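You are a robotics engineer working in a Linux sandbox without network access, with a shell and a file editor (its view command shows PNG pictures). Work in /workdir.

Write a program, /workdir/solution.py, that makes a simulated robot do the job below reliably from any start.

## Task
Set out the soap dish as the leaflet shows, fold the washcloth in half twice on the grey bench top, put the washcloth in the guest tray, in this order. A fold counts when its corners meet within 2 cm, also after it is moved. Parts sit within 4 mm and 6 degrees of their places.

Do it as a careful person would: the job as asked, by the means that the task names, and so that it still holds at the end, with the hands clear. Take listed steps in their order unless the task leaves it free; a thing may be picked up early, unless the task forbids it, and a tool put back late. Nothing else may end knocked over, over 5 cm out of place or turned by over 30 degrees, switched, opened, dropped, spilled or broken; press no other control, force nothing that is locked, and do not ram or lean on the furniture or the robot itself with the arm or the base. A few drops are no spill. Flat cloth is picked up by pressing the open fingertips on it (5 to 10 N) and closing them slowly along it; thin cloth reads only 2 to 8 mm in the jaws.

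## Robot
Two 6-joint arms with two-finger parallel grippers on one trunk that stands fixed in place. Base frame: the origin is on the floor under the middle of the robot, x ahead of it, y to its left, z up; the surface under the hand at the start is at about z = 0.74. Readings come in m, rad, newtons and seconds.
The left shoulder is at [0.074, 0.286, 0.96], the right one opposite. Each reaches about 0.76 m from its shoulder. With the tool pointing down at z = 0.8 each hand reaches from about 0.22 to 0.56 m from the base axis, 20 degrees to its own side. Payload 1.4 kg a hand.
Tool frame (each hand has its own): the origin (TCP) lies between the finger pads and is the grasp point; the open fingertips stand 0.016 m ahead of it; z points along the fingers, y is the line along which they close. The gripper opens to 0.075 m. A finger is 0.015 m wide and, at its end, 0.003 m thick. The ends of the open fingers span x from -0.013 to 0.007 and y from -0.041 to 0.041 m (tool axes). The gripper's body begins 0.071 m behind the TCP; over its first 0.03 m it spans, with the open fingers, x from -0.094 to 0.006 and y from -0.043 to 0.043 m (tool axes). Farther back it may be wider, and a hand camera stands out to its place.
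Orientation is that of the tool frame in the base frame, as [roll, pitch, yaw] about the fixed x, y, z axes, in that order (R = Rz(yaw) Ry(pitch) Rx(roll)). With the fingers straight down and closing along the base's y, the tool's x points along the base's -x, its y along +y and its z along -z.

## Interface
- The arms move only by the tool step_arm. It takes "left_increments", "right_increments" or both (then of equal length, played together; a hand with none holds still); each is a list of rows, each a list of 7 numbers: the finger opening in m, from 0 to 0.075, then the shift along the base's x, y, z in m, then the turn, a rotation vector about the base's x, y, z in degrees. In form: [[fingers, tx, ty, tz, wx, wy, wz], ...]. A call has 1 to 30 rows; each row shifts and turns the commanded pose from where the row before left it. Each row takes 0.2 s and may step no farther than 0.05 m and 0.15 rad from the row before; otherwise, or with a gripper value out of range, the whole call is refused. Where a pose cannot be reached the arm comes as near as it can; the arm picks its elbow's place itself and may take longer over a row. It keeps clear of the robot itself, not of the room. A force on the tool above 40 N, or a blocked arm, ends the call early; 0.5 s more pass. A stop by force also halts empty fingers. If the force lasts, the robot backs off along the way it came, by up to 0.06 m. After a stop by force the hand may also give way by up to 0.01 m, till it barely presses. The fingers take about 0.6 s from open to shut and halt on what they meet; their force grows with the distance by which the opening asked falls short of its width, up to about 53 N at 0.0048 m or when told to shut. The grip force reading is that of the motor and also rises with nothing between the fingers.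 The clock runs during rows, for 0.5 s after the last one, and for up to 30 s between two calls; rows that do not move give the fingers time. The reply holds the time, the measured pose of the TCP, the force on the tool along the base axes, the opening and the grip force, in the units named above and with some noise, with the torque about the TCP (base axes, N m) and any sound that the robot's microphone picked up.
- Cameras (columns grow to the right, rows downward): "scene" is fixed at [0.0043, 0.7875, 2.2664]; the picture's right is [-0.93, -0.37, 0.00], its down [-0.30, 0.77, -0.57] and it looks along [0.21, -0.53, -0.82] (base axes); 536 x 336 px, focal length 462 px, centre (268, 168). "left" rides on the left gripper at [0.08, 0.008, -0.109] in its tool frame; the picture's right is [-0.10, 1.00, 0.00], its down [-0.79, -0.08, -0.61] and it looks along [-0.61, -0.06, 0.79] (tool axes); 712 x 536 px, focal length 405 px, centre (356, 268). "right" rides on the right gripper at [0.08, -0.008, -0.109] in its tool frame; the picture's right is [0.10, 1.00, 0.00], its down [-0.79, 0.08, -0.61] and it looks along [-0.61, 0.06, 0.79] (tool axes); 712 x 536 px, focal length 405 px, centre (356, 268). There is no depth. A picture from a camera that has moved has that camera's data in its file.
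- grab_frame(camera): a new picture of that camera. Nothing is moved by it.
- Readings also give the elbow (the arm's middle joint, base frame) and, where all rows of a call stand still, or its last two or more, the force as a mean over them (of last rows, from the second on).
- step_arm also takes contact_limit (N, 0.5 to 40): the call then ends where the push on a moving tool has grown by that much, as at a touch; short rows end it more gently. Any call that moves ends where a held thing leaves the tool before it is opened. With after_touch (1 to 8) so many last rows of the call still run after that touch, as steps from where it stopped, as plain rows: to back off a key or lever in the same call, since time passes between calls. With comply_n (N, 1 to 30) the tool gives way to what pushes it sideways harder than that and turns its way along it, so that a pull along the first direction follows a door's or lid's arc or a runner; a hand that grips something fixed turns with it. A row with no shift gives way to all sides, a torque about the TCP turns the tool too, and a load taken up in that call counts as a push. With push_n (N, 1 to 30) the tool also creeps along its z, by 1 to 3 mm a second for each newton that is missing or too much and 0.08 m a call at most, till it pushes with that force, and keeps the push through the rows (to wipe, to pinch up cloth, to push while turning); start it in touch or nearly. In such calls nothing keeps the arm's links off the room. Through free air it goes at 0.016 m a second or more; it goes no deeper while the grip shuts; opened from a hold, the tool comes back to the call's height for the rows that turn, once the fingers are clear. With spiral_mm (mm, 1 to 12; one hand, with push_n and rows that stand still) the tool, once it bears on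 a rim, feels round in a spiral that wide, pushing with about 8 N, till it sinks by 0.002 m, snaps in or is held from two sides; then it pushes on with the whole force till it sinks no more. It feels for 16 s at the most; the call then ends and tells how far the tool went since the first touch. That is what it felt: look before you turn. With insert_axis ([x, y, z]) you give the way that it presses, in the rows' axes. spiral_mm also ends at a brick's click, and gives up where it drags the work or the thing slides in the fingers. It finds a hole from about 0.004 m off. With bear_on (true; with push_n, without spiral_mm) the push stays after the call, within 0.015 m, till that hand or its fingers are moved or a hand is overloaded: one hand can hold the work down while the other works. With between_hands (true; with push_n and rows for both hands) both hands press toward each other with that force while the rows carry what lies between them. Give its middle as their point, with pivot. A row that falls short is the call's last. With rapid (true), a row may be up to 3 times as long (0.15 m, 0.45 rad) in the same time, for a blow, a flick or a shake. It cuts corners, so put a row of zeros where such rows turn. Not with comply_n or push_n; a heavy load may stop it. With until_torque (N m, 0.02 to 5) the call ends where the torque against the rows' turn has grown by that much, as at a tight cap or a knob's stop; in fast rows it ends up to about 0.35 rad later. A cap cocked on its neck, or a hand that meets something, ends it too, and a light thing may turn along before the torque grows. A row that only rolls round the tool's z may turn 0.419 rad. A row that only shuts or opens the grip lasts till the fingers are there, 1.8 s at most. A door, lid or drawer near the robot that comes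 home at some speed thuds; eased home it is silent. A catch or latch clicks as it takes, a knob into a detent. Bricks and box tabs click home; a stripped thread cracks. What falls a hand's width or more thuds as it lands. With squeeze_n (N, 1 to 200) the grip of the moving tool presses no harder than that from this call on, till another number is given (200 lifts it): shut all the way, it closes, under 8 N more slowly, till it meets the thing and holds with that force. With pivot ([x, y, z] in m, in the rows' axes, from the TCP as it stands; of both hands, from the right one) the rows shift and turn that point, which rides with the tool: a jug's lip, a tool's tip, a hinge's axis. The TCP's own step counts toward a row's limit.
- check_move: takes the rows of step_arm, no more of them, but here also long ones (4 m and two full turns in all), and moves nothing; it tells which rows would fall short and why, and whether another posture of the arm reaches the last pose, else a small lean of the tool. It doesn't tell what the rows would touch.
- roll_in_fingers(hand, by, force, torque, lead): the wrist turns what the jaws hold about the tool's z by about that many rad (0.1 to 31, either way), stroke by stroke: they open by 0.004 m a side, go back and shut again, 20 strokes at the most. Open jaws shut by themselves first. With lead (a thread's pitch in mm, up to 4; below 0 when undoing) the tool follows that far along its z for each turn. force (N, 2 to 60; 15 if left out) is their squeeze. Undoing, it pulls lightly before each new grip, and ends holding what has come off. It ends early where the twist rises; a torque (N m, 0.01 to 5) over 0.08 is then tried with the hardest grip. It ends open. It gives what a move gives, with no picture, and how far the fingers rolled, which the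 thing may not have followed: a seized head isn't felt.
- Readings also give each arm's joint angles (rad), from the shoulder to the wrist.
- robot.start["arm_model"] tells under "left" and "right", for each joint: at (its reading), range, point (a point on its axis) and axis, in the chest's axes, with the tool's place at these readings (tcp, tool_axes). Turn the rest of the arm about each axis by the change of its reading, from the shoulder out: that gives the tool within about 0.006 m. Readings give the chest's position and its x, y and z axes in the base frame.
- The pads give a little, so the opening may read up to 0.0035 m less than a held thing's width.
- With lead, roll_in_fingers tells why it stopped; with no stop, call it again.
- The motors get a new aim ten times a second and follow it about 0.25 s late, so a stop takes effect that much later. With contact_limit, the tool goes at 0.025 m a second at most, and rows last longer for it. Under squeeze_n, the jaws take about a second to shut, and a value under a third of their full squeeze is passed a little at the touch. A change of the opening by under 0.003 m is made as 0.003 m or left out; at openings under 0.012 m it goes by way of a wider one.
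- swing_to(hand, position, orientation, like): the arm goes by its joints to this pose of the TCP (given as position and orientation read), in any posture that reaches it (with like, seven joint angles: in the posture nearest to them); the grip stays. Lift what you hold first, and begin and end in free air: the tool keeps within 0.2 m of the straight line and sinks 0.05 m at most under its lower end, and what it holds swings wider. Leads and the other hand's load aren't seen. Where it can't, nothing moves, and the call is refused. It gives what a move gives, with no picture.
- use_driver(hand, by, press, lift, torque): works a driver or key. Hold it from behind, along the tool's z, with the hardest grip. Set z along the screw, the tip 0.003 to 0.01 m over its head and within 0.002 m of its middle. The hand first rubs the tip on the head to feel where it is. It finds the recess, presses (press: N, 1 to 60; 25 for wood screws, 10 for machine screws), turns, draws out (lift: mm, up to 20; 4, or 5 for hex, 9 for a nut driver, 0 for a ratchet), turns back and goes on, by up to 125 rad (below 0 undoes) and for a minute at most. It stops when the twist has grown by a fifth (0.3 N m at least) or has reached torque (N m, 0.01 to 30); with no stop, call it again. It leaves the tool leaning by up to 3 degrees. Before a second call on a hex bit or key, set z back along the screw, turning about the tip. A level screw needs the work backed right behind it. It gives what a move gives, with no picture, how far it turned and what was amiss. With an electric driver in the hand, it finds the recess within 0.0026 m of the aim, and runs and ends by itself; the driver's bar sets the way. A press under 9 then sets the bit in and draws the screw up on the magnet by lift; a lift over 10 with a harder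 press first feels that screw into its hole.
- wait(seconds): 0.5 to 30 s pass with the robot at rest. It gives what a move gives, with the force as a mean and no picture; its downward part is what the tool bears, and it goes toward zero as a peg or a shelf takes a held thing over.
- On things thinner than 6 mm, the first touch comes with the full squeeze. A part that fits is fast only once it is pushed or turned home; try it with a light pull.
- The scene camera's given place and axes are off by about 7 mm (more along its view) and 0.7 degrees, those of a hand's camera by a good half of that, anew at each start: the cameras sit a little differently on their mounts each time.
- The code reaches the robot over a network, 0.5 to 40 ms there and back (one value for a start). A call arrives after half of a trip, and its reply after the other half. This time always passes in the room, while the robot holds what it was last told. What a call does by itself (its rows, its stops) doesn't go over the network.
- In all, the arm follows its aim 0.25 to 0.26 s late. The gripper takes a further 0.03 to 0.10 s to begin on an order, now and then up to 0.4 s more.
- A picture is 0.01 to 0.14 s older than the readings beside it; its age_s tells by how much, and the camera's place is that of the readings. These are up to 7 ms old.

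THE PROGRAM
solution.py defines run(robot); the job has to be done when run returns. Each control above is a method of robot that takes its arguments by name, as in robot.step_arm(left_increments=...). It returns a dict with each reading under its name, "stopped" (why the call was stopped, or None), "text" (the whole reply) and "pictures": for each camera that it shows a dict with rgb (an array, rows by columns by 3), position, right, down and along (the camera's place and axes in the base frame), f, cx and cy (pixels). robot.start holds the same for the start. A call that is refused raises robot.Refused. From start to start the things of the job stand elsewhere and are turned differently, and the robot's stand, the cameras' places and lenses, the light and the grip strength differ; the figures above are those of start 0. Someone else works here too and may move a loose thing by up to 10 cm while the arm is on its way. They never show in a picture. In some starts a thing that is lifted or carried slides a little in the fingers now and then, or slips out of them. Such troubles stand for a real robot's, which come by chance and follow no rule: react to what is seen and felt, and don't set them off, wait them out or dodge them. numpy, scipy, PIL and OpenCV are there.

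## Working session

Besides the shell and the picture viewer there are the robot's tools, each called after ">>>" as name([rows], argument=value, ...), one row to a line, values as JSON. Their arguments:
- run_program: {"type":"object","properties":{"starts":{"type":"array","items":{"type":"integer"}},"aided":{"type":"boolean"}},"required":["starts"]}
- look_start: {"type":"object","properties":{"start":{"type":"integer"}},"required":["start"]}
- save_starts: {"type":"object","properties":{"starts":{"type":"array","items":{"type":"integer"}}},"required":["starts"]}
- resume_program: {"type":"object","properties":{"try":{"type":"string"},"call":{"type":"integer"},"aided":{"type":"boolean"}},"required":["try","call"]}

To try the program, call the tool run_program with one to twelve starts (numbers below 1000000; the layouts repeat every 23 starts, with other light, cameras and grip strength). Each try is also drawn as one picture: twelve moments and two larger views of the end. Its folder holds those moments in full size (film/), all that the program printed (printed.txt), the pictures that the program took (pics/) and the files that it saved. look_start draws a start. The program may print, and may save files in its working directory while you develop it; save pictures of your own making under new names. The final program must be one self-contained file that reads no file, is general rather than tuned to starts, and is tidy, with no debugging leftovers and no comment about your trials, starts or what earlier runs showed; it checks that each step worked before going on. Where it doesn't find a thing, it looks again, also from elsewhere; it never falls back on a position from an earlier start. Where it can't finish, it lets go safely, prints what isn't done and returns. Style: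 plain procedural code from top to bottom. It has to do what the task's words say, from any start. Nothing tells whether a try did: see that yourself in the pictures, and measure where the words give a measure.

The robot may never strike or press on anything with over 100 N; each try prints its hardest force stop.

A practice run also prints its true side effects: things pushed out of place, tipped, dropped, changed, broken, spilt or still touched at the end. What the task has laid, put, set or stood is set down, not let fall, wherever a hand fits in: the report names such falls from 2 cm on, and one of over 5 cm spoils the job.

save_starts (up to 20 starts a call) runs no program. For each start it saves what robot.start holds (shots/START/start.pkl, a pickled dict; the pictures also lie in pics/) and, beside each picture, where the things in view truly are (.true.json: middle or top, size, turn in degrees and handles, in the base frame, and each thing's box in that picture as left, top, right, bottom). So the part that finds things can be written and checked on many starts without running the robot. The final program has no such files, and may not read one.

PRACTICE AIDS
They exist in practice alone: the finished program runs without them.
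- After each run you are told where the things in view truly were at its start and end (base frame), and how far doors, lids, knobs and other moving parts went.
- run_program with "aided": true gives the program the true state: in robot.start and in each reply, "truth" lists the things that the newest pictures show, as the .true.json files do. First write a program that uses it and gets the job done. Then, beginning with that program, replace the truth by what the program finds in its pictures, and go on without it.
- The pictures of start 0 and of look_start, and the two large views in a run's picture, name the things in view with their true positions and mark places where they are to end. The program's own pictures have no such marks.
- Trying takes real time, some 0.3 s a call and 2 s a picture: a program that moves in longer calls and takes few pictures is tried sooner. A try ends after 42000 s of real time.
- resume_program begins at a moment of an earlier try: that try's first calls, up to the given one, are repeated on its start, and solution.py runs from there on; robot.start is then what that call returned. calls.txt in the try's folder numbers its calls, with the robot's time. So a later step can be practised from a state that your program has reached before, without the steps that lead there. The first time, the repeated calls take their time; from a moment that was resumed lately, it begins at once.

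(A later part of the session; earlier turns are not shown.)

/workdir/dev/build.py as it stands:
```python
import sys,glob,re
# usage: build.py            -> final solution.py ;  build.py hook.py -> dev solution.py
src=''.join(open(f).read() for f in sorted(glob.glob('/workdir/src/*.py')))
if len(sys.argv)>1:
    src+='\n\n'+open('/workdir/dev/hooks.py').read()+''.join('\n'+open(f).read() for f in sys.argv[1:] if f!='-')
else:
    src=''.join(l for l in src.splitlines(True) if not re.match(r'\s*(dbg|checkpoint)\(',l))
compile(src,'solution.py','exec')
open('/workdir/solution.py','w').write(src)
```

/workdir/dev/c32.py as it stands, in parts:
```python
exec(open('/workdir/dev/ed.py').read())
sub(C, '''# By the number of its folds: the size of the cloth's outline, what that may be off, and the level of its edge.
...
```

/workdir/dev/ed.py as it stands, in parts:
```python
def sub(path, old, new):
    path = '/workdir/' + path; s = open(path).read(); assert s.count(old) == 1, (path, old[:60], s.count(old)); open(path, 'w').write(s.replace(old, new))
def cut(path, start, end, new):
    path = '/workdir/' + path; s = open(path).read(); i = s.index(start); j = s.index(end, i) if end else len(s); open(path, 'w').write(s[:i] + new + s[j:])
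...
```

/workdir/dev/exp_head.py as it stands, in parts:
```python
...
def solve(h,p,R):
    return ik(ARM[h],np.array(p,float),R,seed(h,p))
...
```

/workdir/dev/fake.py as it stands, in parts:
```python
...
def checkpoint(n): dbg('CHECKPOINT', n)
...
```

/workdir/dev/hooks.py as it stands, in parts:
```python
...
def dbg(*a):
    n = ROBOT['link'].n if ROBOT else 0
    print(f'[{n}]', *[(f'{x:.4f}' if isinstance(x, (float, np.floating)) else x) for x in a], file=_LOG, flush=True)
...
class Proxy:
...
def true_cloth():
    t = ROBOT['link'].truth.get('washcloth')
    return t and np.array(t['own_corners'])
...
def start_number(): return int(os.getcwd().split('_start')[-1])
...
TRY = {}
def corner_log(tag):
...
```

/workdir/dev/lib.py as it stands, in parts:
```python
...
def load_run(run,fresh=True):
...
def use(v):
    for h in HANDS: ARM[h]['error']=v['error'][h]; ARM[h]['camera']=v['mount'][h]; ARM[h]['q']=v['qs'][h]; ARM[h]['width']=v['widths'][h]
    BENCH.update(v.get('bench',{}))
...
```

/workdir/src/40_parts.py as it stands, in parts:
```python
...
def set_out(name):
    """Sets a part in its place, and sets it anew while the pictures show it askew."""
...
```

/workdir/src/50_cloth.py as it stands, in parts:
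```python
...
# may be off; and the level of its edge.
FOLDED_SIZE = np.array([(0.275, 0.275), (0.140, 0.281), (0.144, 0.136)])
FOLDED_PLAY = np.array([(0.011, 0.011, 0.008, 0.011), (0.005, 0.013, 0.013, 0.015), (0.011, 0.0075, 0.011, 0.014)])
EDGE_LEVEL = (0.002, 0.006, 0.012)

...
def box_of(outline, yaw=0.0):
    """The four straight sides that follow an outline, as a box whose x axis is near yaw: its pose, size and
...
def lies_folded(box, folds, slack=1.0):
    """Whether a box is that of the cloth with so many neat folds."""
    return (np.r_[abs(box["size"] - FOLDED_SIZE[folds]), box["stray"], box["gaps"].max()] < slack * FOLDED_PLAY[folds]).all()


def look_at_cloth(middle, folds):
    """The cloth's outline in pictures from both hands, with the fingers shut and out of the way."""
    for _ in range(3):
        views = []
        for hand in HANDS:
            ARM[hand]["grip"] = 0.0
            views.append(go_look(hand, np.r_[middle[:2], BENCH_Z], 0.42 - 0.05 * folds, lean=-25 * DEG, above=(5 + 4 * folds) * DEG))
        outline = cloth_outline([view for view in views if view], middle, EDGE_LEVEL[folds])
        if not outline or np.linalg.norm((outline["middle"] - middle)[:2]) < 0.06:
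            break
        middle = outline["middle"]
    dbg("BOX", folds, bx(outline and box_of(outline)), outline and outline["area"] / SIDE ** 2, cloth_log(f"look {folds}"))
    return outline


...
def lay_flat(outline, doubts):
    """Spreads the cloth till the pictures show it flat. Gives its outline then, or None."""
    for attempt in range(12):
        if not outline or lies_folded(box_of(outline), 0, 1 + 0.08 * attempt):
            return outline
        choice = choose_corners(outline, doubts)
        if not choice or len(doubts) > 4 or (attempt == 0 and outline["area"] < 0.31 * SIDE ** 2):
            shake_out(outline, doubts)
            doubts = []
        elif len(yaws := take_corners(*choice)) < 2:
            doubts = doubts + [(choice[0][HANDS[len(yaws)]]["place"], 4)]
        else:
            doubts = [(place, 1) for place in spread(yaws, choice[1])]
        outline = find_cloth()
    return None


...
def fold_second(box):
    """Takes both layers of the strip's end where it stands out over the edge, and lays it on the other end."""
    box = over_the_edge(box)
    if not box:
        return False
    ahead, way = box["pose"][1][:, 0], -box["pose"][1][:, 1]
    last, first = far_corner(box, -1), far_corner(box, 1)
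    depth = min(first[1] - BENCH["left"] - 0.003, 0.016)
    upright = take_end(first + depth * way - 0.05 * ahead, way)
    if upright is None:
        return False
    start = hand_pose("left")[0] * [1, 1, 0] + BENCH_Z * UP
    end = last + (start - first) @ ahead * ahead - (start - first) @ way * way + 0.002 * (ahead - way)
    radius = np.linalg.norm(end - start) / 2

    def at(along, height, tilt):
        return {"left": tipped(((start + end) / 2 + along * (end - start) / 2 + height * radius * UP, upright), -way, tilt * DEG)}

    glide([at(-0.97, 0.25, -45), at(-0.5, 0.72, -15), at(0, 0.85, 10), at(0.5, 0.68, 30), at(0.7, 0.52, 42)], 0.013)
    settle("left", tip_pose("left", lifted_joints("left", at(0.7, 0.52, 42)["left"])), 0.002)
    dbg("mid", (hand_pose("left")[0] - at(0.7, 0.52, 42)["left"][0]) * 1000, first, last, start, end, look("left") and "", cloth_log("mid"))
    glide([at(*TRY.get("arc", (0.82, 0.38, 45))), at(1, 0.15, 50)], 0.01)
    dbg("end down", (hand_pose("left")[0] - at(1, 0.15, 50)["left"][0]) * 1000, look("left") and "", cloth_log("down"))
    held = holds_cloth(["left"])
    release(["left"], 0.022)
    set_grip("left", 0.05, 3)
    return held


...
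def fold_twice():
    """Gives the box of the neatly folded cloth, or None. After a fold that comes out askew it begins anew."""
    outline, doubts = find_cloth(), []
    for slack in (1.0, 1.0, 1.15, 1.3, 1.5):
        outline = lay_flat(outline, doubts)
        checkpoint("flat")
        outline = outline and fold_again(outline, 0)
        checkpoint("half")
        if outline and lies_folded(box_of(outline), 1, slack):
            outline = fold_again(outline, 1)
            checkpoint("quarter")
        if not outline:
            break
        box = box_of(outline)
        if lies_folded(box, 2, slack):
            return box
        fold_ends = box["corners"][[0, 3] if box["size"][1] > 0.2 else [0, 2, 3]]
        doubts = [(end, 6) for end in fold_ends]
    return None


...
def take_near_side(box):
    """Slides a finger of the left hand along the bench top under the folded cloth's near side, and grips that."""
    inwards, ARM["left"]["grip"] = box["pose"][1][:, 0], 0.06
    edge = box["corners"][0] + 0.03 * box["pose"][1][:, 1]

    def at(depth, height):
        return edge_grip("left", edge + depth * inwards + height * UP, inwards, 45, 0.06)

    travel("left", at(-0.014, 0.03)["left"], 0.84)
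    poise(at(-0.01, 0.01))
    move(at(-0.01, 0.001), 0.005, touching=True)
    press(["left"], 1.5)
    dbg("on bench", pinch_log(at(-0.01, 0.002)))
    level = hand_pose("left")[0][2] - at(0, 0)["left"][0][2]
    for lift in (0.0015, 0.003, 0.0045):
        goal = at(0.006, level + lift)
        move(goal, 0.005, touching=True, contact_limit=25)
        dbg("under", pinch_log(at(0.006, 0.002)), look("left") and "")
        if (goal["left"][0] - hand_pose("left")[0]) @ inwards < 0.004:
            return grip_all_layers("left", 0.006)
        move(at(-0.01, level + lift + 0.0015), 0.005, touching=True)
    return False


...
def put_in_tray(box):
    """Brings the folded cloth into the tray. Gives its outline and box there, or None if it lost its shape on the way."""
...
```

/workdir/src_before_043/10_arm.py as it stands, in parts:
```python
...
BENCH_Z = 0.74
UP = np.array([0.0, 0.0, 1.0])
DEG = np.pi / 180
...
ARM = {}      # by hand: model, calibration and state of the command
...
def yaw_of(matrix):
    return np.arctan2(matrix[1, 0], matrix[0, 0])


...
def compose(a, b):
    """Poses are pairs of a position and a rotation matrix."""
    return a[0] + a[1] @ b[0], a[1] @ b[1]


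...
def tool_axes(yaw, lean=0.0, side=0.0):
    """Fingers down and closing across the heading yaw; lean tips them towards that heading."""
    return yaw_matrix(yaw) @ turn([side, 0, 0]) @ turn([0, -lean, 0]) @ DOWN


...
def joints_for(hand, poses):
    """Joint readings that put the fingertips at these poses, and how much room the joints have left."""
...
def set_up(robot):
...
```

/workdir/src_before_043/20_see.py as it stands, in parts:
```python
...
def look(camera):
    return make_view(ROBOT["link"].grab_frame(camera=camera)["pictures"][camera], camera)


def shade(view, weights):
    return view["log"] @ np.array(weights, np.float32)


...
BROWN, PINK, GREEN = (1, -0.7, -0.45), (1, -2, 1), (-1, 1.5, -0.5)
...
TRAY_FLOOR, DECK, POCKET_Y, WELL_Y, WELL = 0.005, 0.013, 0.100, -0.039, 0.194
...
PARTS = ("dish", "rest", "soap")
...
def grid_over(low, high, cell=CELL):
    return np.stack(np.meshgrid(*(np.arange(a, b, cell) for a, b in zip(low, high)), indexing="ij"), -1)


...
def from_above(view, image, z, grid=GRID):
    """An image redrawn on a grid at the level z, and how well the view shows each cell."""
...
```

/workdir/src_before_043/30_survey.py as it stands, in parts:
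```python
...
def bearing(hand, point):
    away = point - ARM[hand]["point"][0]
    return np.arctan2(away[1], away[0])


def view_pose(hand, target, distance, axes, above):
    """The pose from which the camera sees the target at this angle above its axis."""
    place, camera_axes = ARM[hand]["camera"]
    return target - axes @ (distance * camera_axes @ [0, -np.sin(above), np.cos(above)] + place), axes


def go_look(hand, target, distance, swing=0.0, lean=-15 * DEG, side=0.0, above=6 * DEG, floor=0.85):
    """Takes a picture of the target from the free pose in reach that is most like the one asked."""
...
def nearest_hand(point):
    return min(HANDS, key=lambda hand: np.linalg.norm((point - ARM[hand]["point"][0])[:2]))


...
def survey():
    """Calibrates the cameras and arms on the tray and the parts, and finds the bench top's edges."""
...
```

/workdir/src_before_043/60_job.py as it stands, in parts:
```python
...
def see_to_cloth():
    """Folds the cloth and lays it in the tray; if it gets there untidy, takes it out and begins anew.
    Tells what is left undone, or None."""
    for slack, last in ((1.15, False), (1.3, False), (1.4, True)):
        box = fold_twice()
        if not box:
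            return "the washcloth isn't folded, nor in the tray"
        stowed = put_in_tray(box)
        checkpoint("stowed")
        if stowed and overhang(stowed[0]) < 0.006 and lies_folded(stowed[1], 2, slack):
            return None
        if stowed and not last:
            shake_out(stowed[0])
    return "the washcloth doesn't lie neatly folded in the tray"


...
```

```bash
cd /workdir; grep -h -E "CORNERS|SUMMARY" runs/043_start12[135]/dbg.txt | cut -c1-220; grep -E "BOX 2|BOX 1|BOX 0" runs/043_start*/dbg.txt | cut -c1-200
```

```text
[461] CORNERS quarter x [1,-3,-2,4] y [-8,-2,0,9] z [3,8,16,24] xy 17 top 33 w 0.0 0.0
[491] CORNERS left shut x [1,-3,-2,5] y [-8,-2,0,9] z [3,8,16,24] xy 17 top 43 w 0.0077 0.0
[497] CORNERS propped x [9,-9,-2,2] y [-5,-4,-2,11] z [3,11,18,25] xy 19 top 106 w 0.0077 0.0701
[504] CORNERS right shut x [10,-7,-2,0] y [-2,-6,-2,11] z [30,38,38,36] xy 18 top 41 w 0.0077 0.0088
[511] CORNERS hanging x [11,-9,-2,0] y [-4,-5,-1,10] z [226,232,229,222] xy 20 top 232 w 0.0396 0.0088
[514] SUMMARY arcL 306 d[1,-1,0]-1/0 r[2,0,0]0/0 s[2,-1,0]0/0  s F263 H8 Q17 s10,x2,i-5=17 t l time up wall 86
[531] CORNERS quarter x [-15,5,5,6] y [-9,-3,4,9] z [4,5,10,17] xy 28 top 35 w 0.0 0.0
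[562] CORNERS left shut x [-15,5,5,6] y [-9,-3,4,9] z [4,5,10,18] xy 28 top 36 w 0.0086 0.0
[571] CORNERS propped x [-20,7,6,6] y [-10,-4,3,9] z [9,3,9,16] xy 32 top 97 w 0.0086 0.0698
[578] CORNERS right shut x [-21,3,11,7] y [2,-5,-2,4] z [27,18,28,37] xy 32 top 39 w 0.0086 0.0086
[580] SUMMARY arcL 356 d[0,0,0]0/0 r[-1,-1,0]0/0 s[-1,0,0]0/0  s F267 H22 Q28 s12,x10,i10=28 t time up wall 84
[440] CORNERS quarter x [-7,0,3,5] y [-5,-3,-2,12] z [3,8,20,22] xy 21 top 37 w 0.0 0.0
[471] CORNERS left shut x [-7,0,3,5] y [-6,-3,-3,12] z [3,8,19,22] xy 22 top 34 w 0.0055 0.0
[519] CORNERS left shut x [-6,-1,3,5] y [-6,-3,-3,12] z [3,8,19,22] xy 21 top 35 w 0.0082 0.0
[529] CORNERS propped x [-9,-1,6,3] y [-7,-4,-2,14] z [3,7,17,20] xy 24 top 97 w 0.0082 0.0702
[534] SUMMARY arcL 280 d[0,0,0]0/0 r[0,0,0]0/0 s[-2,0,0]-1/0  s F266 H6 Q21 s9,x8,i2=21 t t time up wall 85
runs/043_start115/dbg.txt:[496] BOX 0 (0.4173 0.0294 0.7400 | -27.2) size [215. 164.] stray 32 gaps [14. 23. 36. 10.] corners [[268, 22], [504, -115], [513, 60], [384, 151]] 0.4513 
runs/043_start115/dbg.txt:[543] BOX 0 (0.4066 0.0385 0.7400 | -1.1) size [278. 278.] stray 3 gaps [3. 3. 4. 2.] corners [[264, -97], [541, -104], [550, 178], [271, 177]] 1.0431 
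runs/043_start115/dbg.txt:[580] BOX 1 (0.4021 0.0362 0.7400 | 0.7) size [141. 280.] stray 4 gaps [1. 5. 4. 0.] corners [[334, -103], [475, -104], [470, 177], [329, 175]] 0.5323 
runs/043_start116/dbg.txt:[395] BOX 0 (0.4619 -0.0212 0.7400 | -27.3) size [214. 165.] stray 29 gaps [13. 22. 32. 10.] corners [[314, -28], [549, -168], [554, 9], [430, 102]] 0.4532 
runs/043_start116/dbg.txt:[452] BOX 0 (0.4710 -0.0160 0.7400 | 48.2) size [242. 128.] stray 33 gaps [40.  7.  0.  4.] corners [[455, -130], [586, 17], [525, 123], [317, -74]] 0.4379 
runs/043_start116/dbg.txt:[517] BOX 0 (0.4643 -0.0200 0.7400 | 2.7) size [269. 276.] stray 16 gaps [14.  1.  6.  3.] corners [[337, -181], [588, -135], [608, 124], [324, 113]] 1.0074 
runs/043_start117/dbg.txt:[746] BOX 0 (0.4659 0.0261 0.7400 | -26.4) size [214. 163.] stray 33 gaps [14. 20. 37.  8.] corners [[315, 17], [556, -116], [560, 59], [433, 144]] 0.4431 
runs/043_start117/dbg.txt:[795] BOX 0 (0.4432 0.0361 0.7400 | 1.6) size [278. 277.] stray 3 gaps [1. 4. 3. 4.] corners [[309, -106], [585, -99], [579, 179], [300, 170]] 1.0381 
runs/043_start118/dbg.txt:[336] BOX 0 (0.4588 0.0291 0.7400 | -26.3) size [210. 161.] stray 32 gaps [14. 17. 36.  8.] corners [[311, 20], [547, -111], [551, 62], [426, 146]] 0.4350 
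runs/043_start118/dbg.txt:[394] BOX 0 (0.4426 0.0216 0.7400 | -4.4) size [270. 272.] stray 15 gaps [ 3. 13.  3. 10.] corners [[316, -89], [564, -140], [589, 148], [302, 168]] 0.9927 
runs/043_start118/dbg.txt:[466] BOX 0 (0.4622 0.0184 0.7400 | -1.1) size [276. 278.] stray 3 gaps [3. 2. 5. 3.] corners [[326, -118], [594, -124], [606, 154], [323, 161]] 1.0364 
runs/043_start118/dbg.txt:[502] BOX 1 (0.3950 0.0226 0.7400 | -0.0) size [138. 282.] stray 6 gaps [4. 3. 9. 1.] corners [[324, -118], [464, -120], [464, 165], [328, 162]] 0.5250 
runs/043_start120/dbg.txt:[357] BOX 0 (0.3999 0.1308 0.7400 | -27.0) size [210. 161.] stray 32 gaps [15. 16. 36.  9.] corners [[252, 122], [486, -9], [494, 162], [369, 248]] 0.4349 
runs/043_start120/dbg.txt:[402] BOX 0 (0.4083 0.1499 0.7400 | 15.8) size [281. 160.] stray 56 gaps [42. 22. 42. 17.] corners [[239, -21], [580, 161], [478, 282], [335, 178]] 0.4857 
runs/043_start120/dbg.txt:[453] BOX 0 (0.4026 0.1376 0.7400 | -0.2) size [269. 276.] stray 7 gaps [4. 8. 2. 7.] corners [[279, 8], [535, -8], [539, 274], [258, 277]] 1.0004 
runs/043_start120/dbg.txt:[492] BOX 1 (0.4032 0.1295 0.7400 | 1.9) size [141. 279.] stray 10 gaps [ 4. 11.  9.  1.] corners [[330, -13], [478, -6], [469, 274], [335, 264]] 0.5340 
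runs/043_start121/dbg.txt:[316] BOX 0 (0.4601 0.0339 0.7400 | -31.5) size [214. 160.] stray 27 gaps [13.  7. 29. 20.] corners [[312, 9], [527, -80], [573, 33], [428, 173]] 0.4454 
runs/043_start121/dbg.txt:[368] BOX 0 (0.4475 0.0555 0.7400 | -0.6) size [275. 271.] stray 4 gaps [1. 5. 5. 3.] corners [[309, -76], [582, -85], [588, 194], [311, 189]] 1.0045 
runs/043_start121/dbg.txt:[405] BOX 1 (0.3940 0.0562 0.7400 | 2.2) size [137. 279.] stray 7 gaps [4. 4. 6. 3.] corners [[331, -85], [468, -81], [457, 199], [320, 192]] 0.5167 
runs/043_start121/dbg.txt:[459] BOX 2 (0.4049 0.1580 0.7400 | -5.9) size [149. 136.] stray 8 gaps [3. 9. 6. 1.] corners [[321, 93], [469, 88], [490, 219], [340, 232]] 0.2742 
runs/043_start122/dbg.txt:[325] BOX 0 (0.3643 0.0799 0.7400 | -26.2) size [208. 163.] stray 31 gaps [15. 16. 36.  8.] corners [[216, 70], [452, -62], [455, 116], [334, 195]] 0.4329 
runs/043_start122/dbg.txt:[373] BOX 0 (0.4016 0.0823 0.7400 | -0.6) size [278. 276.] stray 6 gaps [6. 4. 1. 4.] corners [[262, -52], [540, -59], [541, 219], [263, 222]] 1.0341 
runs/043_start122/dbg.txt:[409] BOX 1 (0.4024 0.0710 0.7400 | 0.9) size [139. 280.] stray 14 gaps [5. 3. 2. 1.] corners [[335, -72], [475, -65], [469, 209], [331, 212]] 0.5264 
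runs/043_start122/dbg.txt:[469] BOX 0 (0.4291 0.0617 0.7400 | 0.3) size [275. 275.] stray 4 gaps [1. 2. 0. 3.] corners [[293, -79], [566, -73], [567, 198], [290, 201]] 1.0226 
runs/043_start122/dbg.txt:[504] BOX 1 (0.3993 0.0708 0.7400 | 3.4) size [139. 282.] stray 8 gaps [0. 4. 3. 2.] corners [[338, -76], [476, -64], [461, 215], [322, 208]] 0.5304 
runs/043_start123/dbg.txt:[374] BOX 0 (0.3573 0.0362 0.7400 | -26.6) size [211. 162.] stray 29 gaps [15. 14. 33.  9.] corners [[209, 26], [444, -103], [451, 66], [325, 156]] 0.4439 
runs/043_start123/dbg.txt:[422] BOX 0 (0.4008 0.0223 0.7400 | -4.3) size [278. 274.] stray 4 gaps [2. 4. 3. 3.] corners [[254, -102], [526, -127], [552, 151], [270, 167]] 1.0277 
runs/043_start123/dbg.txt:[467] BOX 1 (0.4036 0.0252 0.7400 | 5.2) size [136. 281.] stray 7 gaps [1. 8. 5. 1.] corners [[350, -119], [486, -110], [457, 171], [321, 159]] 0.5189 
runs/043_start123/dbg.txt:[529] BOX 2 (0.4110 0.1209 0.7400 | -4.3) size [146. 141.] stray 7 gaps [6. 8. 7. 3.] corners [[327, 54], [476, 47], [492, 193], [350, 189]] 0.2767 
runs/043_start124/dbg.txt:[500] BOX 0 (0.4542 0.1294 0.7400 | -26.9) size [212. 159.] stray 28 gaps [14. 16. 29.  9.] corners [[304, 120], [541, -8], [551, 160], [421, 245]] 0.4361 
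runs/043_start124/dbg.txt:[560] BOX 0 (0.4389 0.1724 0.7400 | 1.7) size [271. 268.] stray 8 gaps [6. 7. 4. 2.] corners [[304, 37], [582, 40], [567, 313], [303, 300]] 0.9815 
runs/043_start124/dbg.txt:[604] BOX 1 (0.4096 0.1682 0.7400 | -0.8) size [136. 279.] stray 7 gaps [0. 3. 9. 1.] corners [[340, 31], [474, 27], [482, 308], [343, 307]] 0.5132 
runs/043_start125/dbg.txt:[291] BOX 0 (0.4600 0.0256 0.7400 | -29.3) size [215. 161.] stray 32 gaps [14. 12. 34.  8.] corners [[310, 20], [538, -112], [564, 50], [428, 145]] 0.4415 
runs/043_start125/dbg.txt:[340] BOX 0 (0.4412 0.0318 0.7400 | -1.8) size [277. 279.] stray 5 gaps [6. 3. 3. 5.] corners [[299, -103], [573, -112], [586, 169], [306, 174]] 1.0420 
runs/043_start125/dbg.txt:[377] BOX 1 (0.4011 0.0221 0.7400 | 1.4) size [139. 281.] stray 6 gaps [4. 5. 6. 1.] corners [[336, -121], [475, -115], [467, 162], [327, 163]] 0.5310 
runs/043_start125/dbg.txt:[438] BOX 2 (0.4069 0.1051 0.7400 | -2.9) size [149. 138.] stray 5 gaps [2. 8. 6. 3.] corners [[327, 41], [478, 32], [484, 172], [338, 176]] 0.2750 
runs/043_start125/dbg.txt:[495] BOX 2 (0.4082 0.1047 0.7400 | -1.2) size [148. 138.] stray 5 gaps [1. 7. 5. 4.] corners [[332, 38], [481, 34], [483, 174], [337, 173]] 0.2730 
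runs/043_start96/dbg.txt:[382] BOX 0 (0.3715 0.0488 0.7400 | 43.2) size [162. 207.] stray 27 gaps [14. 18. 19. 17.] corners [[403, -69], [483, 16], [378, 193], [222, 56]] 0.4597 
runs/043_start96/dbg.txt:[442] BOX 0 (0.4289 0.1441 0.7400 | -33.6) size [212. 164.] stray 26 gaps [43.  5.  2.  3.] corners [[215, 125], [512, 65], [551, 172], [437, 215]] 0.3886 
runs/043_start96/dbg.txt:[491] BOX 0 (0.4004 0.0156 0.7400 | 2.8) size [275. 278.] stray 5 gaps [4. 3. 3. 6.] corners [[272, -126], [546, -121], [529, 162], [255, 147]] 1.0302 
runs/043_start96/dbg.txt:[531] BOX 1 (0.3992 0.0246 0.7400 | 1.0) size [139. 283.] stray 6 gaps [4. 3. 7. 3.] corners [[331, -120], [468, -113], [469, 167], [329, 165]] 0.5326 
```

```bash
cd /workdir; cp -r src src_before_044; cat > /tmp/ed44.py <<'EOF'
exec(open('/workdir/dev/ed.py').read())
sub(C, '''FOLDED_SIZE = np.array([(0.275, 0.275), (0.140, 0.281), (0.144, 0.136)])
FOLDED_PLAY = np.array([(0.011, 0.011, 0.008, 0.011), (0.005, 0.013, 0.013, 0.015), (0.011, 0.0075, 0.011, 0.014)])
EDGE_LEVEL = (0.002, 0.006, 0.012)''',
'''FOLDED_SIZE = np.array([(0.277, 0.277), (0.140, 0.281), (0.144, 0.136)])
FOLDED_PLAY = np.array([(0.0055, 0.0055, 0.008, 0.009), (0.007, 0.013, 0.018, 0.018), (0.013, 0.011, 0.013, 0.016)])
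EDGE_LEVEL = (0.002, 0.006, 0.012)
CORNERS_APART = (0.0, 0.0155, 0.019)   # the most that is put up with, by the number of folds''')
sub(C, '''def look_at_cloth(middle, folds):''', '''def layer_corners(view, rough, outwards):
    """The corners of a fold's layers that show from above, in the two outward axes at the rough corner:
    those that stand out farthest either way, and the one where the innermost edges meet."""
    cell, low = 0.0005, -0.075
    local = grid_over((low, low), (0.03, 0.03), cell)
    tones, shown = from_above(view, np.dstack([view["log"][..., 1], shade(view, GREEN)]), rough[2], rough[:2] + local @ outwards)
    green = local[ndimage.binary_opening((tones[..., 1] > 0.27) & (shown > 0), iterations=3)]
    if not len(green):
        return None
    corners = green[(green @ [[1, 0.35], [0.35, 1]]).argmax(0)]
    outer, lines = corners.diagonal(), []
    slopes, along = np.arange(-0.24, 0.25, 0.015), np.arange(-0.06, -0.015, cell)
    for axis in (0, 1):
        sharp, broad = (ndimage.gaussian_filter1d(tones[..., 0], width, axis, 1) for width in (1.3, 4.0))
        steps = np.clip(sharp - broad, -0.02, 0.02) * (ndimage.minimum_filter(shown, 21) > 0)
        offsets = outer[axis] + np.arange(-0.045, 0.003, cell)
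        places = np.broadcast_arrays(offsets[:, None, None] + slopes[:, None] * along, outer[1 - axis] + along)
        score = abs(ndimage.map_coordinates(steps, (np.array(places[::1 - 2 * axis]) - low) / cell, order=1).mean(2))
        edges = np.argwhere((score > 0.0065) & (score == ndimage.maximum_filter(score, (13, 99))))
        offset, slope = (offsets[edges[0, 0]], slopes[edges[0, 1]]) if len(edges) else (outer[axis], 0.0)
        lines.append((slope, offset - slope * outer[1 - axis]))
    (a, b), (c, d) = lines
    return np.r_[corners, [np.linalg.solve([[1, -a], [-c, 1]], [b, d])]]


def corners_apart(box, folds, floor=0.0):
    """How far the layers' corners lie apart at the far corners of a folded cloth's box, where they are to meet."""
    gaps = []
    for hand, side in (("right", -1), ("left", 1))[:3 - folds]:
        outwards = box["pose"][1].T[:2] * [[1], [side]]
        rough, ARM[hand]["grip"] = box["corners"][2 if side > 0 else 1] + (floor + EDGE_LEVEL[folds]) * UP, 0.0
        view = go_look(hand, rough - 0.012 * outwards.sum(0), 0.23, lean=-18 * DEG, above=17 * DEG)
        corners = layer_corners(view, rough, outwards[:, :2]) if view else None
        gaps.append(np.inf if corners is None else cdist(corners, corners).max())
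        dbg("APART", folds, hand, gaps[-1], rough, yaw_of(box["pose"][1]), view and view["pose"][0] - rough, corner_log("apart"))
    return max(gaps)


def is_neat(box, folds, slack, floor=0.0):
    return lies_folded(box, folds, slack) and corners_apart(box, folds, floor) < slack * CORNERS_APART[folds]


def look_at_cloth(middle, folds):''')
sub(C, 'lies_folded(box_of(outline), 0, 1 + 0.08 * attempt)', 'lies_folded(box_of(outline), 0, 1 + 0.15 * attempt)')
sub(C, 'edge = box["corners"][0] + 0.03 * box["pose"][1][:, 1]', 'edge = box["corners"][0] + 0.025 * box["pose"][1][:, 1]')
sub(C, '*TRY.get("arc", (0.82, 0.38, 45))', '0.92, 0.37, 46')
sub(C, 'if outline and lies_folded(box_of(outline), 1, slack):', 'if outline and is_neat(box_of(outline), 1, slack):')
sub(C, 'if lies_folded(box, 2, slack):\n            return box', 'if is_neat(box, 2, slack):\n            return box')
sub(C, 'for slack in (1.0, 1.0, 1.15, 1.3, 1.5):', 'for slack in (1.0, 1.0, 1.05, 1.1, 1.2, 1.5):')
sub('/workdir/src/60_job.py', 'lies_folded(stowed[1], 2, slack)', 'is_neat(stowed[1], 2, slack, TRAY_FLOOR)')
sub('/workdir/src/60_job.py', '((1.15, False), (1.3, False), (1.4, True))', '((1.05, False), (1.1, False), (1.2, True))')
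EOF
python3 /tmp/ed44.py; cat dev/hooks.py | sed -n 1,101p
```

```text
# ---------------- dev hooks (never in the final file)
import pickle, os, time, json, traceback
np.set_printoptions(precision=4, suppress=True, linewidth=220)
_LOG = open('dbg.txt', 'w')
_FLOG = open('force.txt', 'w')
_T0 = time.process_time()
def dbg(*a):
    n = ROBOT['link'].n if ROBOT else 0
    print(f'[{n}]', *[(f'{x:.4f}' if isinstance(x, (float, np.floating)) else x) for x in a], file=_LOG, flush=True)
def ps(p): return f'({p[0][0]:.4f} {p[0][1]:.4f} {p[0][2]:.4f} | {yaw_of(p[1])/DEG:.1f})'
class Proxy:
    def __init__(s, robot, n=0):
        s.r = robot; s.start = robot.start; s.Refused = robot.Refused; s.n = n; s.truth = {}; s.note(robot.start)
    def note(s, r):
        for t in r.get('truth') or []:
            s.truth[t['name'] + ('' if 'centre' in t else ' top')] = t
    def __getattr__(s, name):
        f = getattr(s.r, name)
        def g(**k):
            r = f(**k); s.n += 1; s.note(r)
            if name != 'grab_frame' and 'left_contact_force' in r:
                print(s.n, round(r['time_s'], 1), *[(h[0], np.round(r[h + '_contact_force']).tolist(), np.round(np.array(r[h + '_joint angles'])[JOINTS], 2).tolist(), r[h + '_grip_width']) for h in HANDS if h + '_increments' in k], file=_FLOG, flush=True)
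            if r.get('stopped') or 'out of reach' in r.get('text', ''):
                dbg('STOP', r.get('stopped'), [l[:300] for l in r['text'].split('\n') if not l.startswith(('left_', 'right_', 'chest', 'time_s', 'stopped'))])
            for line in r.get('text', '').split('\n'):
                if 'heard' in line.lower() or 'sound' in line.lower() or 'thud' in line.lower(): dbg('SOUND', line[:200])
            return r
        return g
_NAMES = {'tray': 'guest tray', 'dish': 'soap dish', 'rest': 'slatted soap rest', 'soap': 'soap bar'}
def true_pose(n):
    t = ROBOT['link'].truth.get(_NAMES[n])
    return t and flat_pose(*t['centre'][:2], t['foot_top_z'][0], t['yaw'] * DEG)
def true_lie(n):
    p, t = true_pose(n), true_pose('tray')
    if not p or not t: return ''
    tr = ROBOT['link'].truth[_NAMES[n]]; o = compose(inverse(seat_of(n, t)), p)
    return f"TRUE {(o[0] * 1000).round(1)} yaw {wrap(yaw_of(o[1]), np.pi) / DEG:.1f} tilt {tr['tilt']}"
def true_cloth():
    t = ROBOT['link'].truth.get('washcloth')
    return t and np.array(t['own_corners'])
_VIEWS = []
_look = look
def look(camera):
    v = _look(camera); L = ROBOT['link']
    _VIEWS.append({'n': L.n, 'camera': camera, 'q': v.get('q'), 'width': v.get('width'), 'f': v['f'], 'centre': v['centre'], 'pose': v['pose'],
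                   'truth': dict(L.truth), 'error': {h: ARM[h]['error'] for h in HANDS}, 'mount': {h: ARM[h]['camera'] for h in HANDS},
                   'qs': {h: ARM[h]['q'] for h in HANDS}, 'widths': {h: ARM[h]['width'] for h in HANDS},
                   'things': dict(THINGS), 'bench': dict(BENCH)})
    v['n'] = L.n
    pickle.dump((ARM, _VIEWS), open('views.pkl', 'wb'))
    return v
def checkpoint(name):
    L = ROBOT['link']
    set_grip('left', ARM['left']['grip'], 1)
    pickle.dump((ARM, THINGS, MARKS, SIGHTS, BENCH, L.n, L.truth), open(f'state_{name}.pkl', 'wb'))
    dbg('CHECKPOINT', name, 'call', L.n, 'cpu', time.process_time() - _T0)
def restore(robot, path):
    a, t, m, s, b, n, truth = pickle.load(open(path, 'rb'))
    ARM.update(a); THINGS.update(t); MARKS.update(m); SIGHTS.extend(s); BENCH.update(b)
    ROBOT['link'] = Proxy(robot, n); ROBOT['link'].truth = truth | ROBOT['link'].truth
    for h in HANDS: ARM[h]['range'][2, 0] = 0.69; ARM[h].setdefault('bias', np.zeros(6))
    take_reading(robot.start)
def resume_state(robot, pattern):
    import glob
    best = None
    for path in glob.glob('/workdir/runs/' + pattern):
        a = pickle.load(open(path, 'rb'))[0]; ARM.update(a)
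        d = sum(np.linalg.norm(chain(h, a[h]['q'])[0][0] - np.array(robot.start[h + '_position'])) for h in HANDS)
        if best is None or d < best[0]: best = d, path
    restore(robot, best[1]); dbg('restored', best)
    return int(best[1].split('_start')[1].split('/')[0])
def start_number(): return int(os.getcwd().split('_start')[-1])
def cloth_log(tag, cam='scene'):
    t = ROBOT['link'].truth.get('washcloth')
    if not t: return ''
    look(cam); t = ROBOT['link'].truth.get('washcloth')
    c = np.array(t['own_corners']); c[:, 2] -= BENCH_Z
    d = lambda i, j: int(round(np.linalg.norm(c[i] - c[j]) * 1000))
    dbg('CLOTH', tag, (c * 1000).round().astype(int).tolist(), 'd03', d(0, 3), 'd12', d(1, 2), 'd01', d(0, 1), 'd23', d(2, 3), 'd02', d(0, 2), 'd13', d(1, 3), 'open', t['lies_open'], 'top', round(t['top_z'] - BENCH_Z, 3),
        'w', [ARM[h]['width'] for h in HANDS], 't', ROBOT['reply']['time_s'])
    return ''
def pinch_log(poses):
    out = ''
    for h, p in poses.items():
        n = hand_pose(h); d = n[0] - p[0]; close = unit(p[1][:, 1] * [1, 1, 0])
        out += f"{h[0]}: along {d @ close * 1000:.1f} across {d @ np.cross(close, UP) * 1000:.1f} z {d[2] * 1000:.1f} tilt {(np.arcsin(n[1][2, 1]) - np.arcsin(p[1][2, 1])) / DEG:.2f} yaw {turn_of(n[1] @ p[1].T)[2] / DEG:.1f} w {ARM[h]['width'] * 1000:.1f} | "
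    return out
def bx(b): return b and f"{ps(b['pose'])} size {(b['size']*1000).round()} stray {b['stray']*1000:.0f} gaps {(b['gaps']*1000).round()} corners {(b['corners'][:, :2]*1000).round().astype(int).tolist()}"
_run = globals().get('run')
def run(robot):
    _run(Proxy(robot))
TRY = {}
def corner_log(tag):
    if not ROBOT['link'].truth.get('washcloth'): return ''
    look('scene'); c = true_cloth()
    if tag in ('quarter', 'start') or 'ORDER' not in TRY: TRY['ORDER'] = np.argsort(c[:, 2]); TRY['AX'] = np.eye(3)
    if tag in ('hanging', 'laid'): TRY['AX'] = yaw_matrix(yaw_of(hand_pose('right')[1]) + np.pi)
    c = c[TRY['ORDER']]; d = (c - c.mean(0)) * 1000 @ TRY['AX']
    xy = max(np.linalg.norm((a - b)[:2]) for a in d for b in d)
    dbg('CORNERS', f"{tag} x {d[:, 0].round().astype(int).tolist()} y {d[:, 1].round().astype(int).tolist()} z {((c[:, 2] - BENCH_Z) * 1000).round().astype(int).tolist()} xy {xy:.0f} top {(ROBOT['link'].truth['washcloth']['top_z'] - BENCH_Z) * 1000:.0f} w {ARM['left']['width']} {ARM['right']['width']}".replace(', ', ','))
    return ''Traceback (most recent call last):
  File "/tmp/ed44.py", line 58, in <module>
    sub('/workdir/src/60_job.py', 'lies_folded(stowed[1], 2, slack)', 'is_neat(stowed[1], 2, slack, TRAY_FLOOR)')
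    ~~~^^^^^^^^^^^^^^^^^^^^^^^^^^^^^^^^^^^^^^^^^^^^^^^^^^^^^^^^^^^^^^^^^^^^^^^^^^^^^^^^^^^^^^^^^^^^^^^^^^^^^^^^^^
  File "<string>", line 2, in sub
FileNotFoundError: [Errno 2] No such file or directory: '/workdir//workdir/src/60_job.py'
```

```bash
cd /workdir; cat dev/ed.py; python3 - <<'EOF'
exec(open('/workdir/dev/ed.py').read())
sub('src/60_job.py', 'lies_folded(stowed[1], 2, slack)', 'is_neat(stowed[1], 2, slack, TRAY_FLOOR)')
sub('src/60_job.py', '((1.15, False), (1.3, False), (1.4, True))', '((1.05, False), (1.1, False), (1.2, True))')
EOF
cat > dev/e18.py <<'EOF'
CAP = 135 * 60
_apart = corners_apart
def corners_apart(box, folds, floor=0.0):
    LINE.append(f'~{_apart(box, folds, floor) * 1000:.0f}'); return 0.0
def shift_now():
    look('scene'); c = true_cloth()[TRY['ORDER']] @ TRY['AX'] * 1000
    xy = max(np.linalg.norm((a - b)[:2]) for a in c for b in c)
    return f"s{(c[2, 1] + c[3, 1] - c[0, 1] - c[1, 1]) / 2:.0f},x{(c[2, 0] + c[3, 0] - c[0, 0] - c[1, 0]) / 2:.0f},i{(c[1, 0] + c[2, 0] - c[0, 0] - c[3, 0]) / 2:.0f}={xy:.0f}"
def experiment(robot):
    set_up(robot); k = start_number()
    TRY['T'] = 64 if k % 2 == 0 else 76
    survey(); checkpoint('survey')
    for name in PARTS:
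        if not set_out(name): LINE.append('no ' + name); break
        checkpoint(name)
    checkpoint('parts')
    box = fold_twice()
    if not box: return
    LINE.append(shift_now())
    stowed = put_in_tray(box); checkpoint('stowed'); LINE.append(f"T{TRY['T']} " + shift_now())
    if stowed: corners_apart(stowed[1], 2, TRAY_FLOOR); LINE.append(f"lies {lies_folded(stowed[1], 2)}")
def run(robot):
    try: experiment(Proxy(robot))
    except TimeUp: LINE.append('time up')
    except Exception: dbg(traceback.format_exc()); LINE.append('EXC')
    LINE.append(f'wall {(time.time() - _WALL) / 60:.0f}')
    dbg('SUMMARY', *LINE); print(*LINE)
EOF
cat > dev/tc3.py <<'EOF'
from lib import *
import re
for run in sys.argv[1:]:
    vs=load_run(run); L=open(f'/workdir/runs/{run}/dbg.txt').read()
    for m in list(re.finditer(r'\[(\d+)\] far corner (-?1) \[\s*(\S+)\s+(\S+)\s*\]',L))[:2]:
        v=[v for v in vs if v['n']<=int(m[1]) and v['camera']=='left'][-1]; c0=np.array([float(m[3]),float(m[4])]); s=int(m[2])
        C=np.array(v['truth']['washcloth']['own_corners']); C=C[np.argsort(np.linalg.norm(C[:,:2]-c0,axis=1))[:2]]
        use(v); r=layer_corners(v,np.r_[c0,BENCH_Z+0.006],np.array([X,s*Y])[:,:2])
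        print(run,s,round(np.linalg.norm((C[1]-C[0])[:2])*1000),round(cdist(r,r).max()*1000))
EOF
cd dev; python3 tc3.py 043_start96 043_start120 043_start124 043_start118; cd ..; python3 dev/build.py dev/e16.py dev/e18.py; cd dev; timeout 300 python3 fake.py 032_start61 "SHUT[0]=0.008; b=fold_twice(); put_in_tray(b)" 2>&1 | tail -5; grep APART /tmp/fake_start0/dbg.txt
```

```text
def sub(path, old, new):
    path = '/workdir/' + path; s = open(path).read(); assert s.count(old) == 1, (path, old[:60], s.count(old)); open(path, 'w').write(s.replace(old, new))
def cut(path, start, end, new):
    path = '/workdir/' + path; s = open(path).read(); i = s.index(start); j = s.index(end, i) if end else len(s); open(path, 'w').write(s[:i] + new + s[j:])
A, S, V, P, C = 'src/10_arm.py', 'src/20_see.py', 'src/30_survey.py', 'src/40_parts.py', 'src/50_cloth.py'
043_start96 -1 13 10
043_start96 1 20 21
043_start120 -1 40 43
043_start120 1 26 29
043_start124 -1 10 8
043_start124 1 23 25
043_start118 -1 7 3
043_start118 1 9 13
time 361.8 calls 495 cpu 4.241927598
[405] APART 1 right 0.0028 [ 0.4773 -0.1189  0.746 ] 0.0026 [-0.0819 -0.0319  0.2572] 
[409] APART 1 left 0.0021 [0.4776 0.1601 0.746 ] 0.0026 [-0.1066  0.033   0.2491] 
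[451] APART 2 right 0.0021 [0.467 0.005 0.752] 0.0042 [-0.1038 -0.074   0.239 ] 
```

```bash
cd /workdir/dev; grep -n "def tool_axes" -A6 ../src/10_arm.py; cat > t_down.py <<'EOF'
from lib import *
vs=load_run('043_start121'); use(vs[-1])
print(ARM['right']['range'])
sw=np.arange(-180,181,30)
print(sw)
for hand,pts in (('right',[(0.46,-0.1),(0.46,0.03),(0.46,0.12),(0.3,-0.3),(0.45,-0.3),(0.55,-0.25),(0.55,-0.4),(0.35,-0.42),(0.45,-0.18)]),('left',[(0.46,0.15),(0.46,0.29)])):
  for h in (0.26,0.22):
    for p in pts:
        t=np.r_[p,BENCH_Z+0.012]
        poses=[view_pose(hand,t,h,tool_axes(bearing(hand,t)+s*DEG,-16.6*DEG),21*DEG) for s in sw]
        room=joints_for(hand,poses)[1]
        cam=compose(poses[6],ARM[hand]['camera'])[0]-t
        print(hand,h,p,np.round(np.clip(room,-9,9),2),cam.round(3),round(poses[6][0][2],3))
EOF
python3 t_down.py
```

```text
103:def tool_axes(yaw, lean=0.0, side=0.0):
104-    """Fingers down and closing across the heading yaw; lean tips them towards that heading."""
105-    return yaw_matrix(yaw) @ turn([side, 0, 0]) @ turn([0, -lean, 0]) @ DOWN
106-
107-
108-def chain(hand, q):
109-    """The model's TCP pose at these joint angles, with a point and the axis of each joint."""
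[[-2.5656  3.0019]
 [-1.5029  2.0265]
 [ 0.69    3.0263]
 [-1.5139  1.5139]
 [ 0.0559  3.0857]
 [-2.0375  2.0375]]
[-180 -150 -120  -90  -60  -30    0   30   60   90  120  150  180]
right 0.26 (0.46, -0.1) [-1.09 -0.39  0.23  0.11 -0.46 -0.46 -0.46 -0.46 -0.46  0.13  0.21 -0.42 -1.09] [ 0.004 -0.007  0.26 ] 0.876
right 0.26 (0.46, 0.03) [-1.09 -0.43  0.19 -0.46 -0.46 -0.46 -0.46 -0.46 -0.46 -0.46  0.16 -0.46 -1.09] [ 0.005 -0.006  0.26 ] 0.876
right 0.26 (0.46, 0.12) [-1.09 -0.45 -0.46 -0.46 -0.46 -0.46 -0.46 -0.46 -0.46 -0.46 -0.46 -0.48 -1.09] [ 0.006 -0.005  0.26 ] 0.876
right 0.26 (0.3, -0.3) [-1.08 -0.12  0.52  0.45  0.31  0.2   0.16  0.2   0.31  0.45  0.5  -0.15 -1.08] [ 0.    -0.008  0.26 ] 0.876
right 0.26 (0.45, -0.3) [-1.09 -0.36  0.28  0.28 -0.06 -0.46 -0.46 -0.46 -0.05  0.29  0.26 -0.38 -1.09] [ 0.    -0.008  0.26 ] 0.876
right 0.26 (0.55, -0.25) [-1.09 -0.42  0.2  -0.46 -0.46 -0.46 -0.46 -0.46 -0.46 -0.46  0.18 -0.44 -1.09] [ 0.001 -0.008  0.26 ] 0.876
right 0.26 (0.55, -0.4) [-1.09 -0.42  0.19 -0.46 -0.46 -0.46 -0.46 -0.46 -0.46 -0.46  0.18 -0.44 -1.09] [-0.001 -0.008  0.26 ] 0.876
right 0.26 (0.35, -0.42) [-1.09 -0.28  0.37  0.41  0.19  0.02 -0.05  0.02  0.19  0.41  0.36 -0.3  -1.09] [-0.003 -0.008  0.26 ] 0.876
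right 0.26 (0.45, -0.18) [-1.09 -0.37  0.26  0.24 -0.19 -0.46 -0.46 -0.46 -0.16  0.25  0.24 -0.4  -1.09] [ 0.003 -0.008  0.26 ] 0.876
right 0.22 (0.46, -0.1) [-1.08 -0.39  0.23  0.24 -0.46 -0.46 -0.46 -0.46 -0.46  0.27  0.21 -0.43 -1.08] [ 0.003 -0.006  0.22 ] 0.836
right 0.22 (0.46, 0.03) [-1.09 -0.42  0.19 -0.46 -0.46 -0.46 -0.46 -0.46 -0.46 -0.46  0.16 -0.46 -1.09] [ 0.005 -0.005  0.22 ] 0.836
right 0.22 (0.46, 0.12) [-1.09 -0.45 -0.46 -0.46 -0.46 -0.46 -0.46 -0.46 -0.46 -0.46 -0.18 -0.48 -1.09] [ 0.005 -0.005  0.22 ] 0.836
right 0.22 (0.3, -0.3) [-1.07 -0.11  0.52  0.61  0.45  0.34  0.3   0.34  0.46  0.62  0.51 -0.15 -1.07] [ 0.    -0.007  0.22 ] 0.836
right 0.22 (0.45, -0.3) [-1.09 -0.36  0.28  0.41  0.08 -0.46 -0.46 -0.46  0.1   0.43  0.26 -0.39 -1.09] [ 0.    -0.007  0.22 ] 0.836
right 0.22 (0.55, -0.25) [-1.09 -0.42  0.2  -0.25 -0.46 -0.46 -0.46 -0.46 -0.46 -0.1   0.18 -0.44 -1.09] [ 0.001 -0.007  0.22 ] 0.836
right 0.22 (0.55, -0.4) [-1.09 -0.42  0.19 -0.46 -0.46 -0.46 -0.46 -0.46 -0.46 -0.34  0.18 -0.45 -1.09] [-0.001 -0.007  0.22 ] 0.836
right 0.22 (0.35, -0.42) [-1.09 -0.28  0.37  0.55  0.32  0.15  0.09  0.16  0.33  0.56  0.36 -0.3  -1.09] [-0.002 -0.006  0.22 ] 0.836
right 0.22 (0.45, -0.18) [-1.08 -0.37  0.27  0.37 -0.03 -0.46 -0.46 -0.46  0.01  0.39  0.24 -0.4  -1.08] [ 0.002 -0.007  0.22 ] 0.836
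left 0.26 (0.46, 0.15) [-1.07 -0.42  0.21  0.27 -0.44 -0.44 -0.44 -0.44 -0.44  0.27  0.28 -0.36 -1.07] [0.003 0.007 0.26 ] 0.869
left 0.26 (0.46, 0.29) [-1.07 -0.4   0.23  0.34 -0.02 -0.44 -0.44 -0.44 -0.02  0.34  0.31 -0.33 -1.07] [0.    0.008 0.26 ] 0.869
left 0.22 (0.46, 0.15) [-1.07 -0.42  0.21  0.4  -0.09 -0.44 -0.44 -0.44 -0.12  0.4   0.28 -0.36 -1.07] [0.002 0.006 0.22 ] 0.829
left 0.22 (0.46, 0.29) [-1.07 -0.41  0.24  0.47  0.13 -0.44 -0.44 -0.44  0.12  0.47  0.31 -0.33 -1.07] [0.    0.006 0.22 ] 0.829
```

```bash
cd /workdir; python3 - <<'EOF'
exec(open('/workdir/dev/ed.py').read())
cut(C, '    gaps = []\n    for hand, side in (("right", -1)', '        corners = layer_corners(view', '''    gaps = []
    for side in (-1, 1)[:3 - folds]:
        outwards = box["pose"][1].T[:2] * [[1], [side]]
        rough = box["corners"][2 if side > 0 else 1] + (floor + EDGE_LEVEL[folds]) * UP
        hand = nearest_hand(rough)
        ARM[hand]["grip"], swing = 0.0, 120 * DEG if hand == "left" else -120 * DEG
        view = go_look(hand, rough - 0.014 * outwards.sum(0), 0.25, swing, -16.5 * DEG, above=21 * DEG)   # from straight above
''')
EOF
python3 dev/build.py dev/e16.py dev/e18.py; cd dev; timeout 300 python3 fake.py 032_start61 "SHUT[0]=0.008; b=fold_twice(); s=put_in_tray(b); print(s and corners_apart(s[1],2,TRAY_FLOOR))" 2>&1 | tail -5; grep -E "APART|STOP" /tmp/fake_start0/dbg.txt
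```

```text
0.0
time 393.40000000000003 calls 502 cpu 4.478798827
[406] APART 1 right 0.0021 [ 0.4773 -0.1189  0.746 ] 0.0026 [-0.0185  0.0591  0.2459] 
[410] APART 1 left 0.0021 [0.4776 0.1601 0.746 ] 0.0026 [-0.0204 -0.0154  0.2496] 
[453] APART 2 left 0.0021 [0.4671 0.0053 0.752 ] 0.0049 [-0.0208  0.0137  0.2498] 
[502] APART 2 right 0.0021 [ 0.5886 -0.2393  0.757 ] 1.8454 [-0.016  -0.0132  0.2498] 
```

```bash
cd /workdir; python3 - <<'EOF'
exec(open('/workdir/dev/ed.py').read())
sub(C, '0.25, swing, -16.5 * DEG, above=21 * DEG)   # from straight above', '0.25, swing, -16.5 * DEG, above=21 * DEG, floor=0.83)')
sub(C, '''"""How far the layers' corners lie apart at the far corners of a folded cloth's box, where they are to meet."""''', '''"""How far apart the layers end at the far corners of a folded cloth's box, as seen from straight above."""''')
EOF
python3 dev/build.py dev/e16.py dev/e18.py; cd dev; timeout 300 python3 fake.py 032_start61 "SHUT[0]=0.008; b=fold_twice(); s=put_in_tray(b); print(s and corners_apart(s[1],2,TRAY_FLOOR))" 2>&1 | tail -5; grep -E "APART|STOP" /tmp/fake_start0/dbg.txt
```

```text
0.0
time 393.20000000000005 calls 502 cpu 4.574292011
[406] APART 1 right 0.0021 [ 0.4773 -0.1189  0.746 ] 0.0026 [-0.0213  0.0154  0.2498] 
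[410] APART 1 left 0.0021 [0.4776 0.1601 0.746 ] 0.0026 [-0.0204 -0.0154  0.2496] 
[453] APART 2 left 0.0028 [0.4672 0.0053 0.752 ] 0.0052 [-0.0208  0.0137  0.2498] 
[502] APART 2 right 0.0021 [ 0.5886 -0.2393  0.757 ] 1.8453 [-0.016  -0.0132  0.2498] 
```

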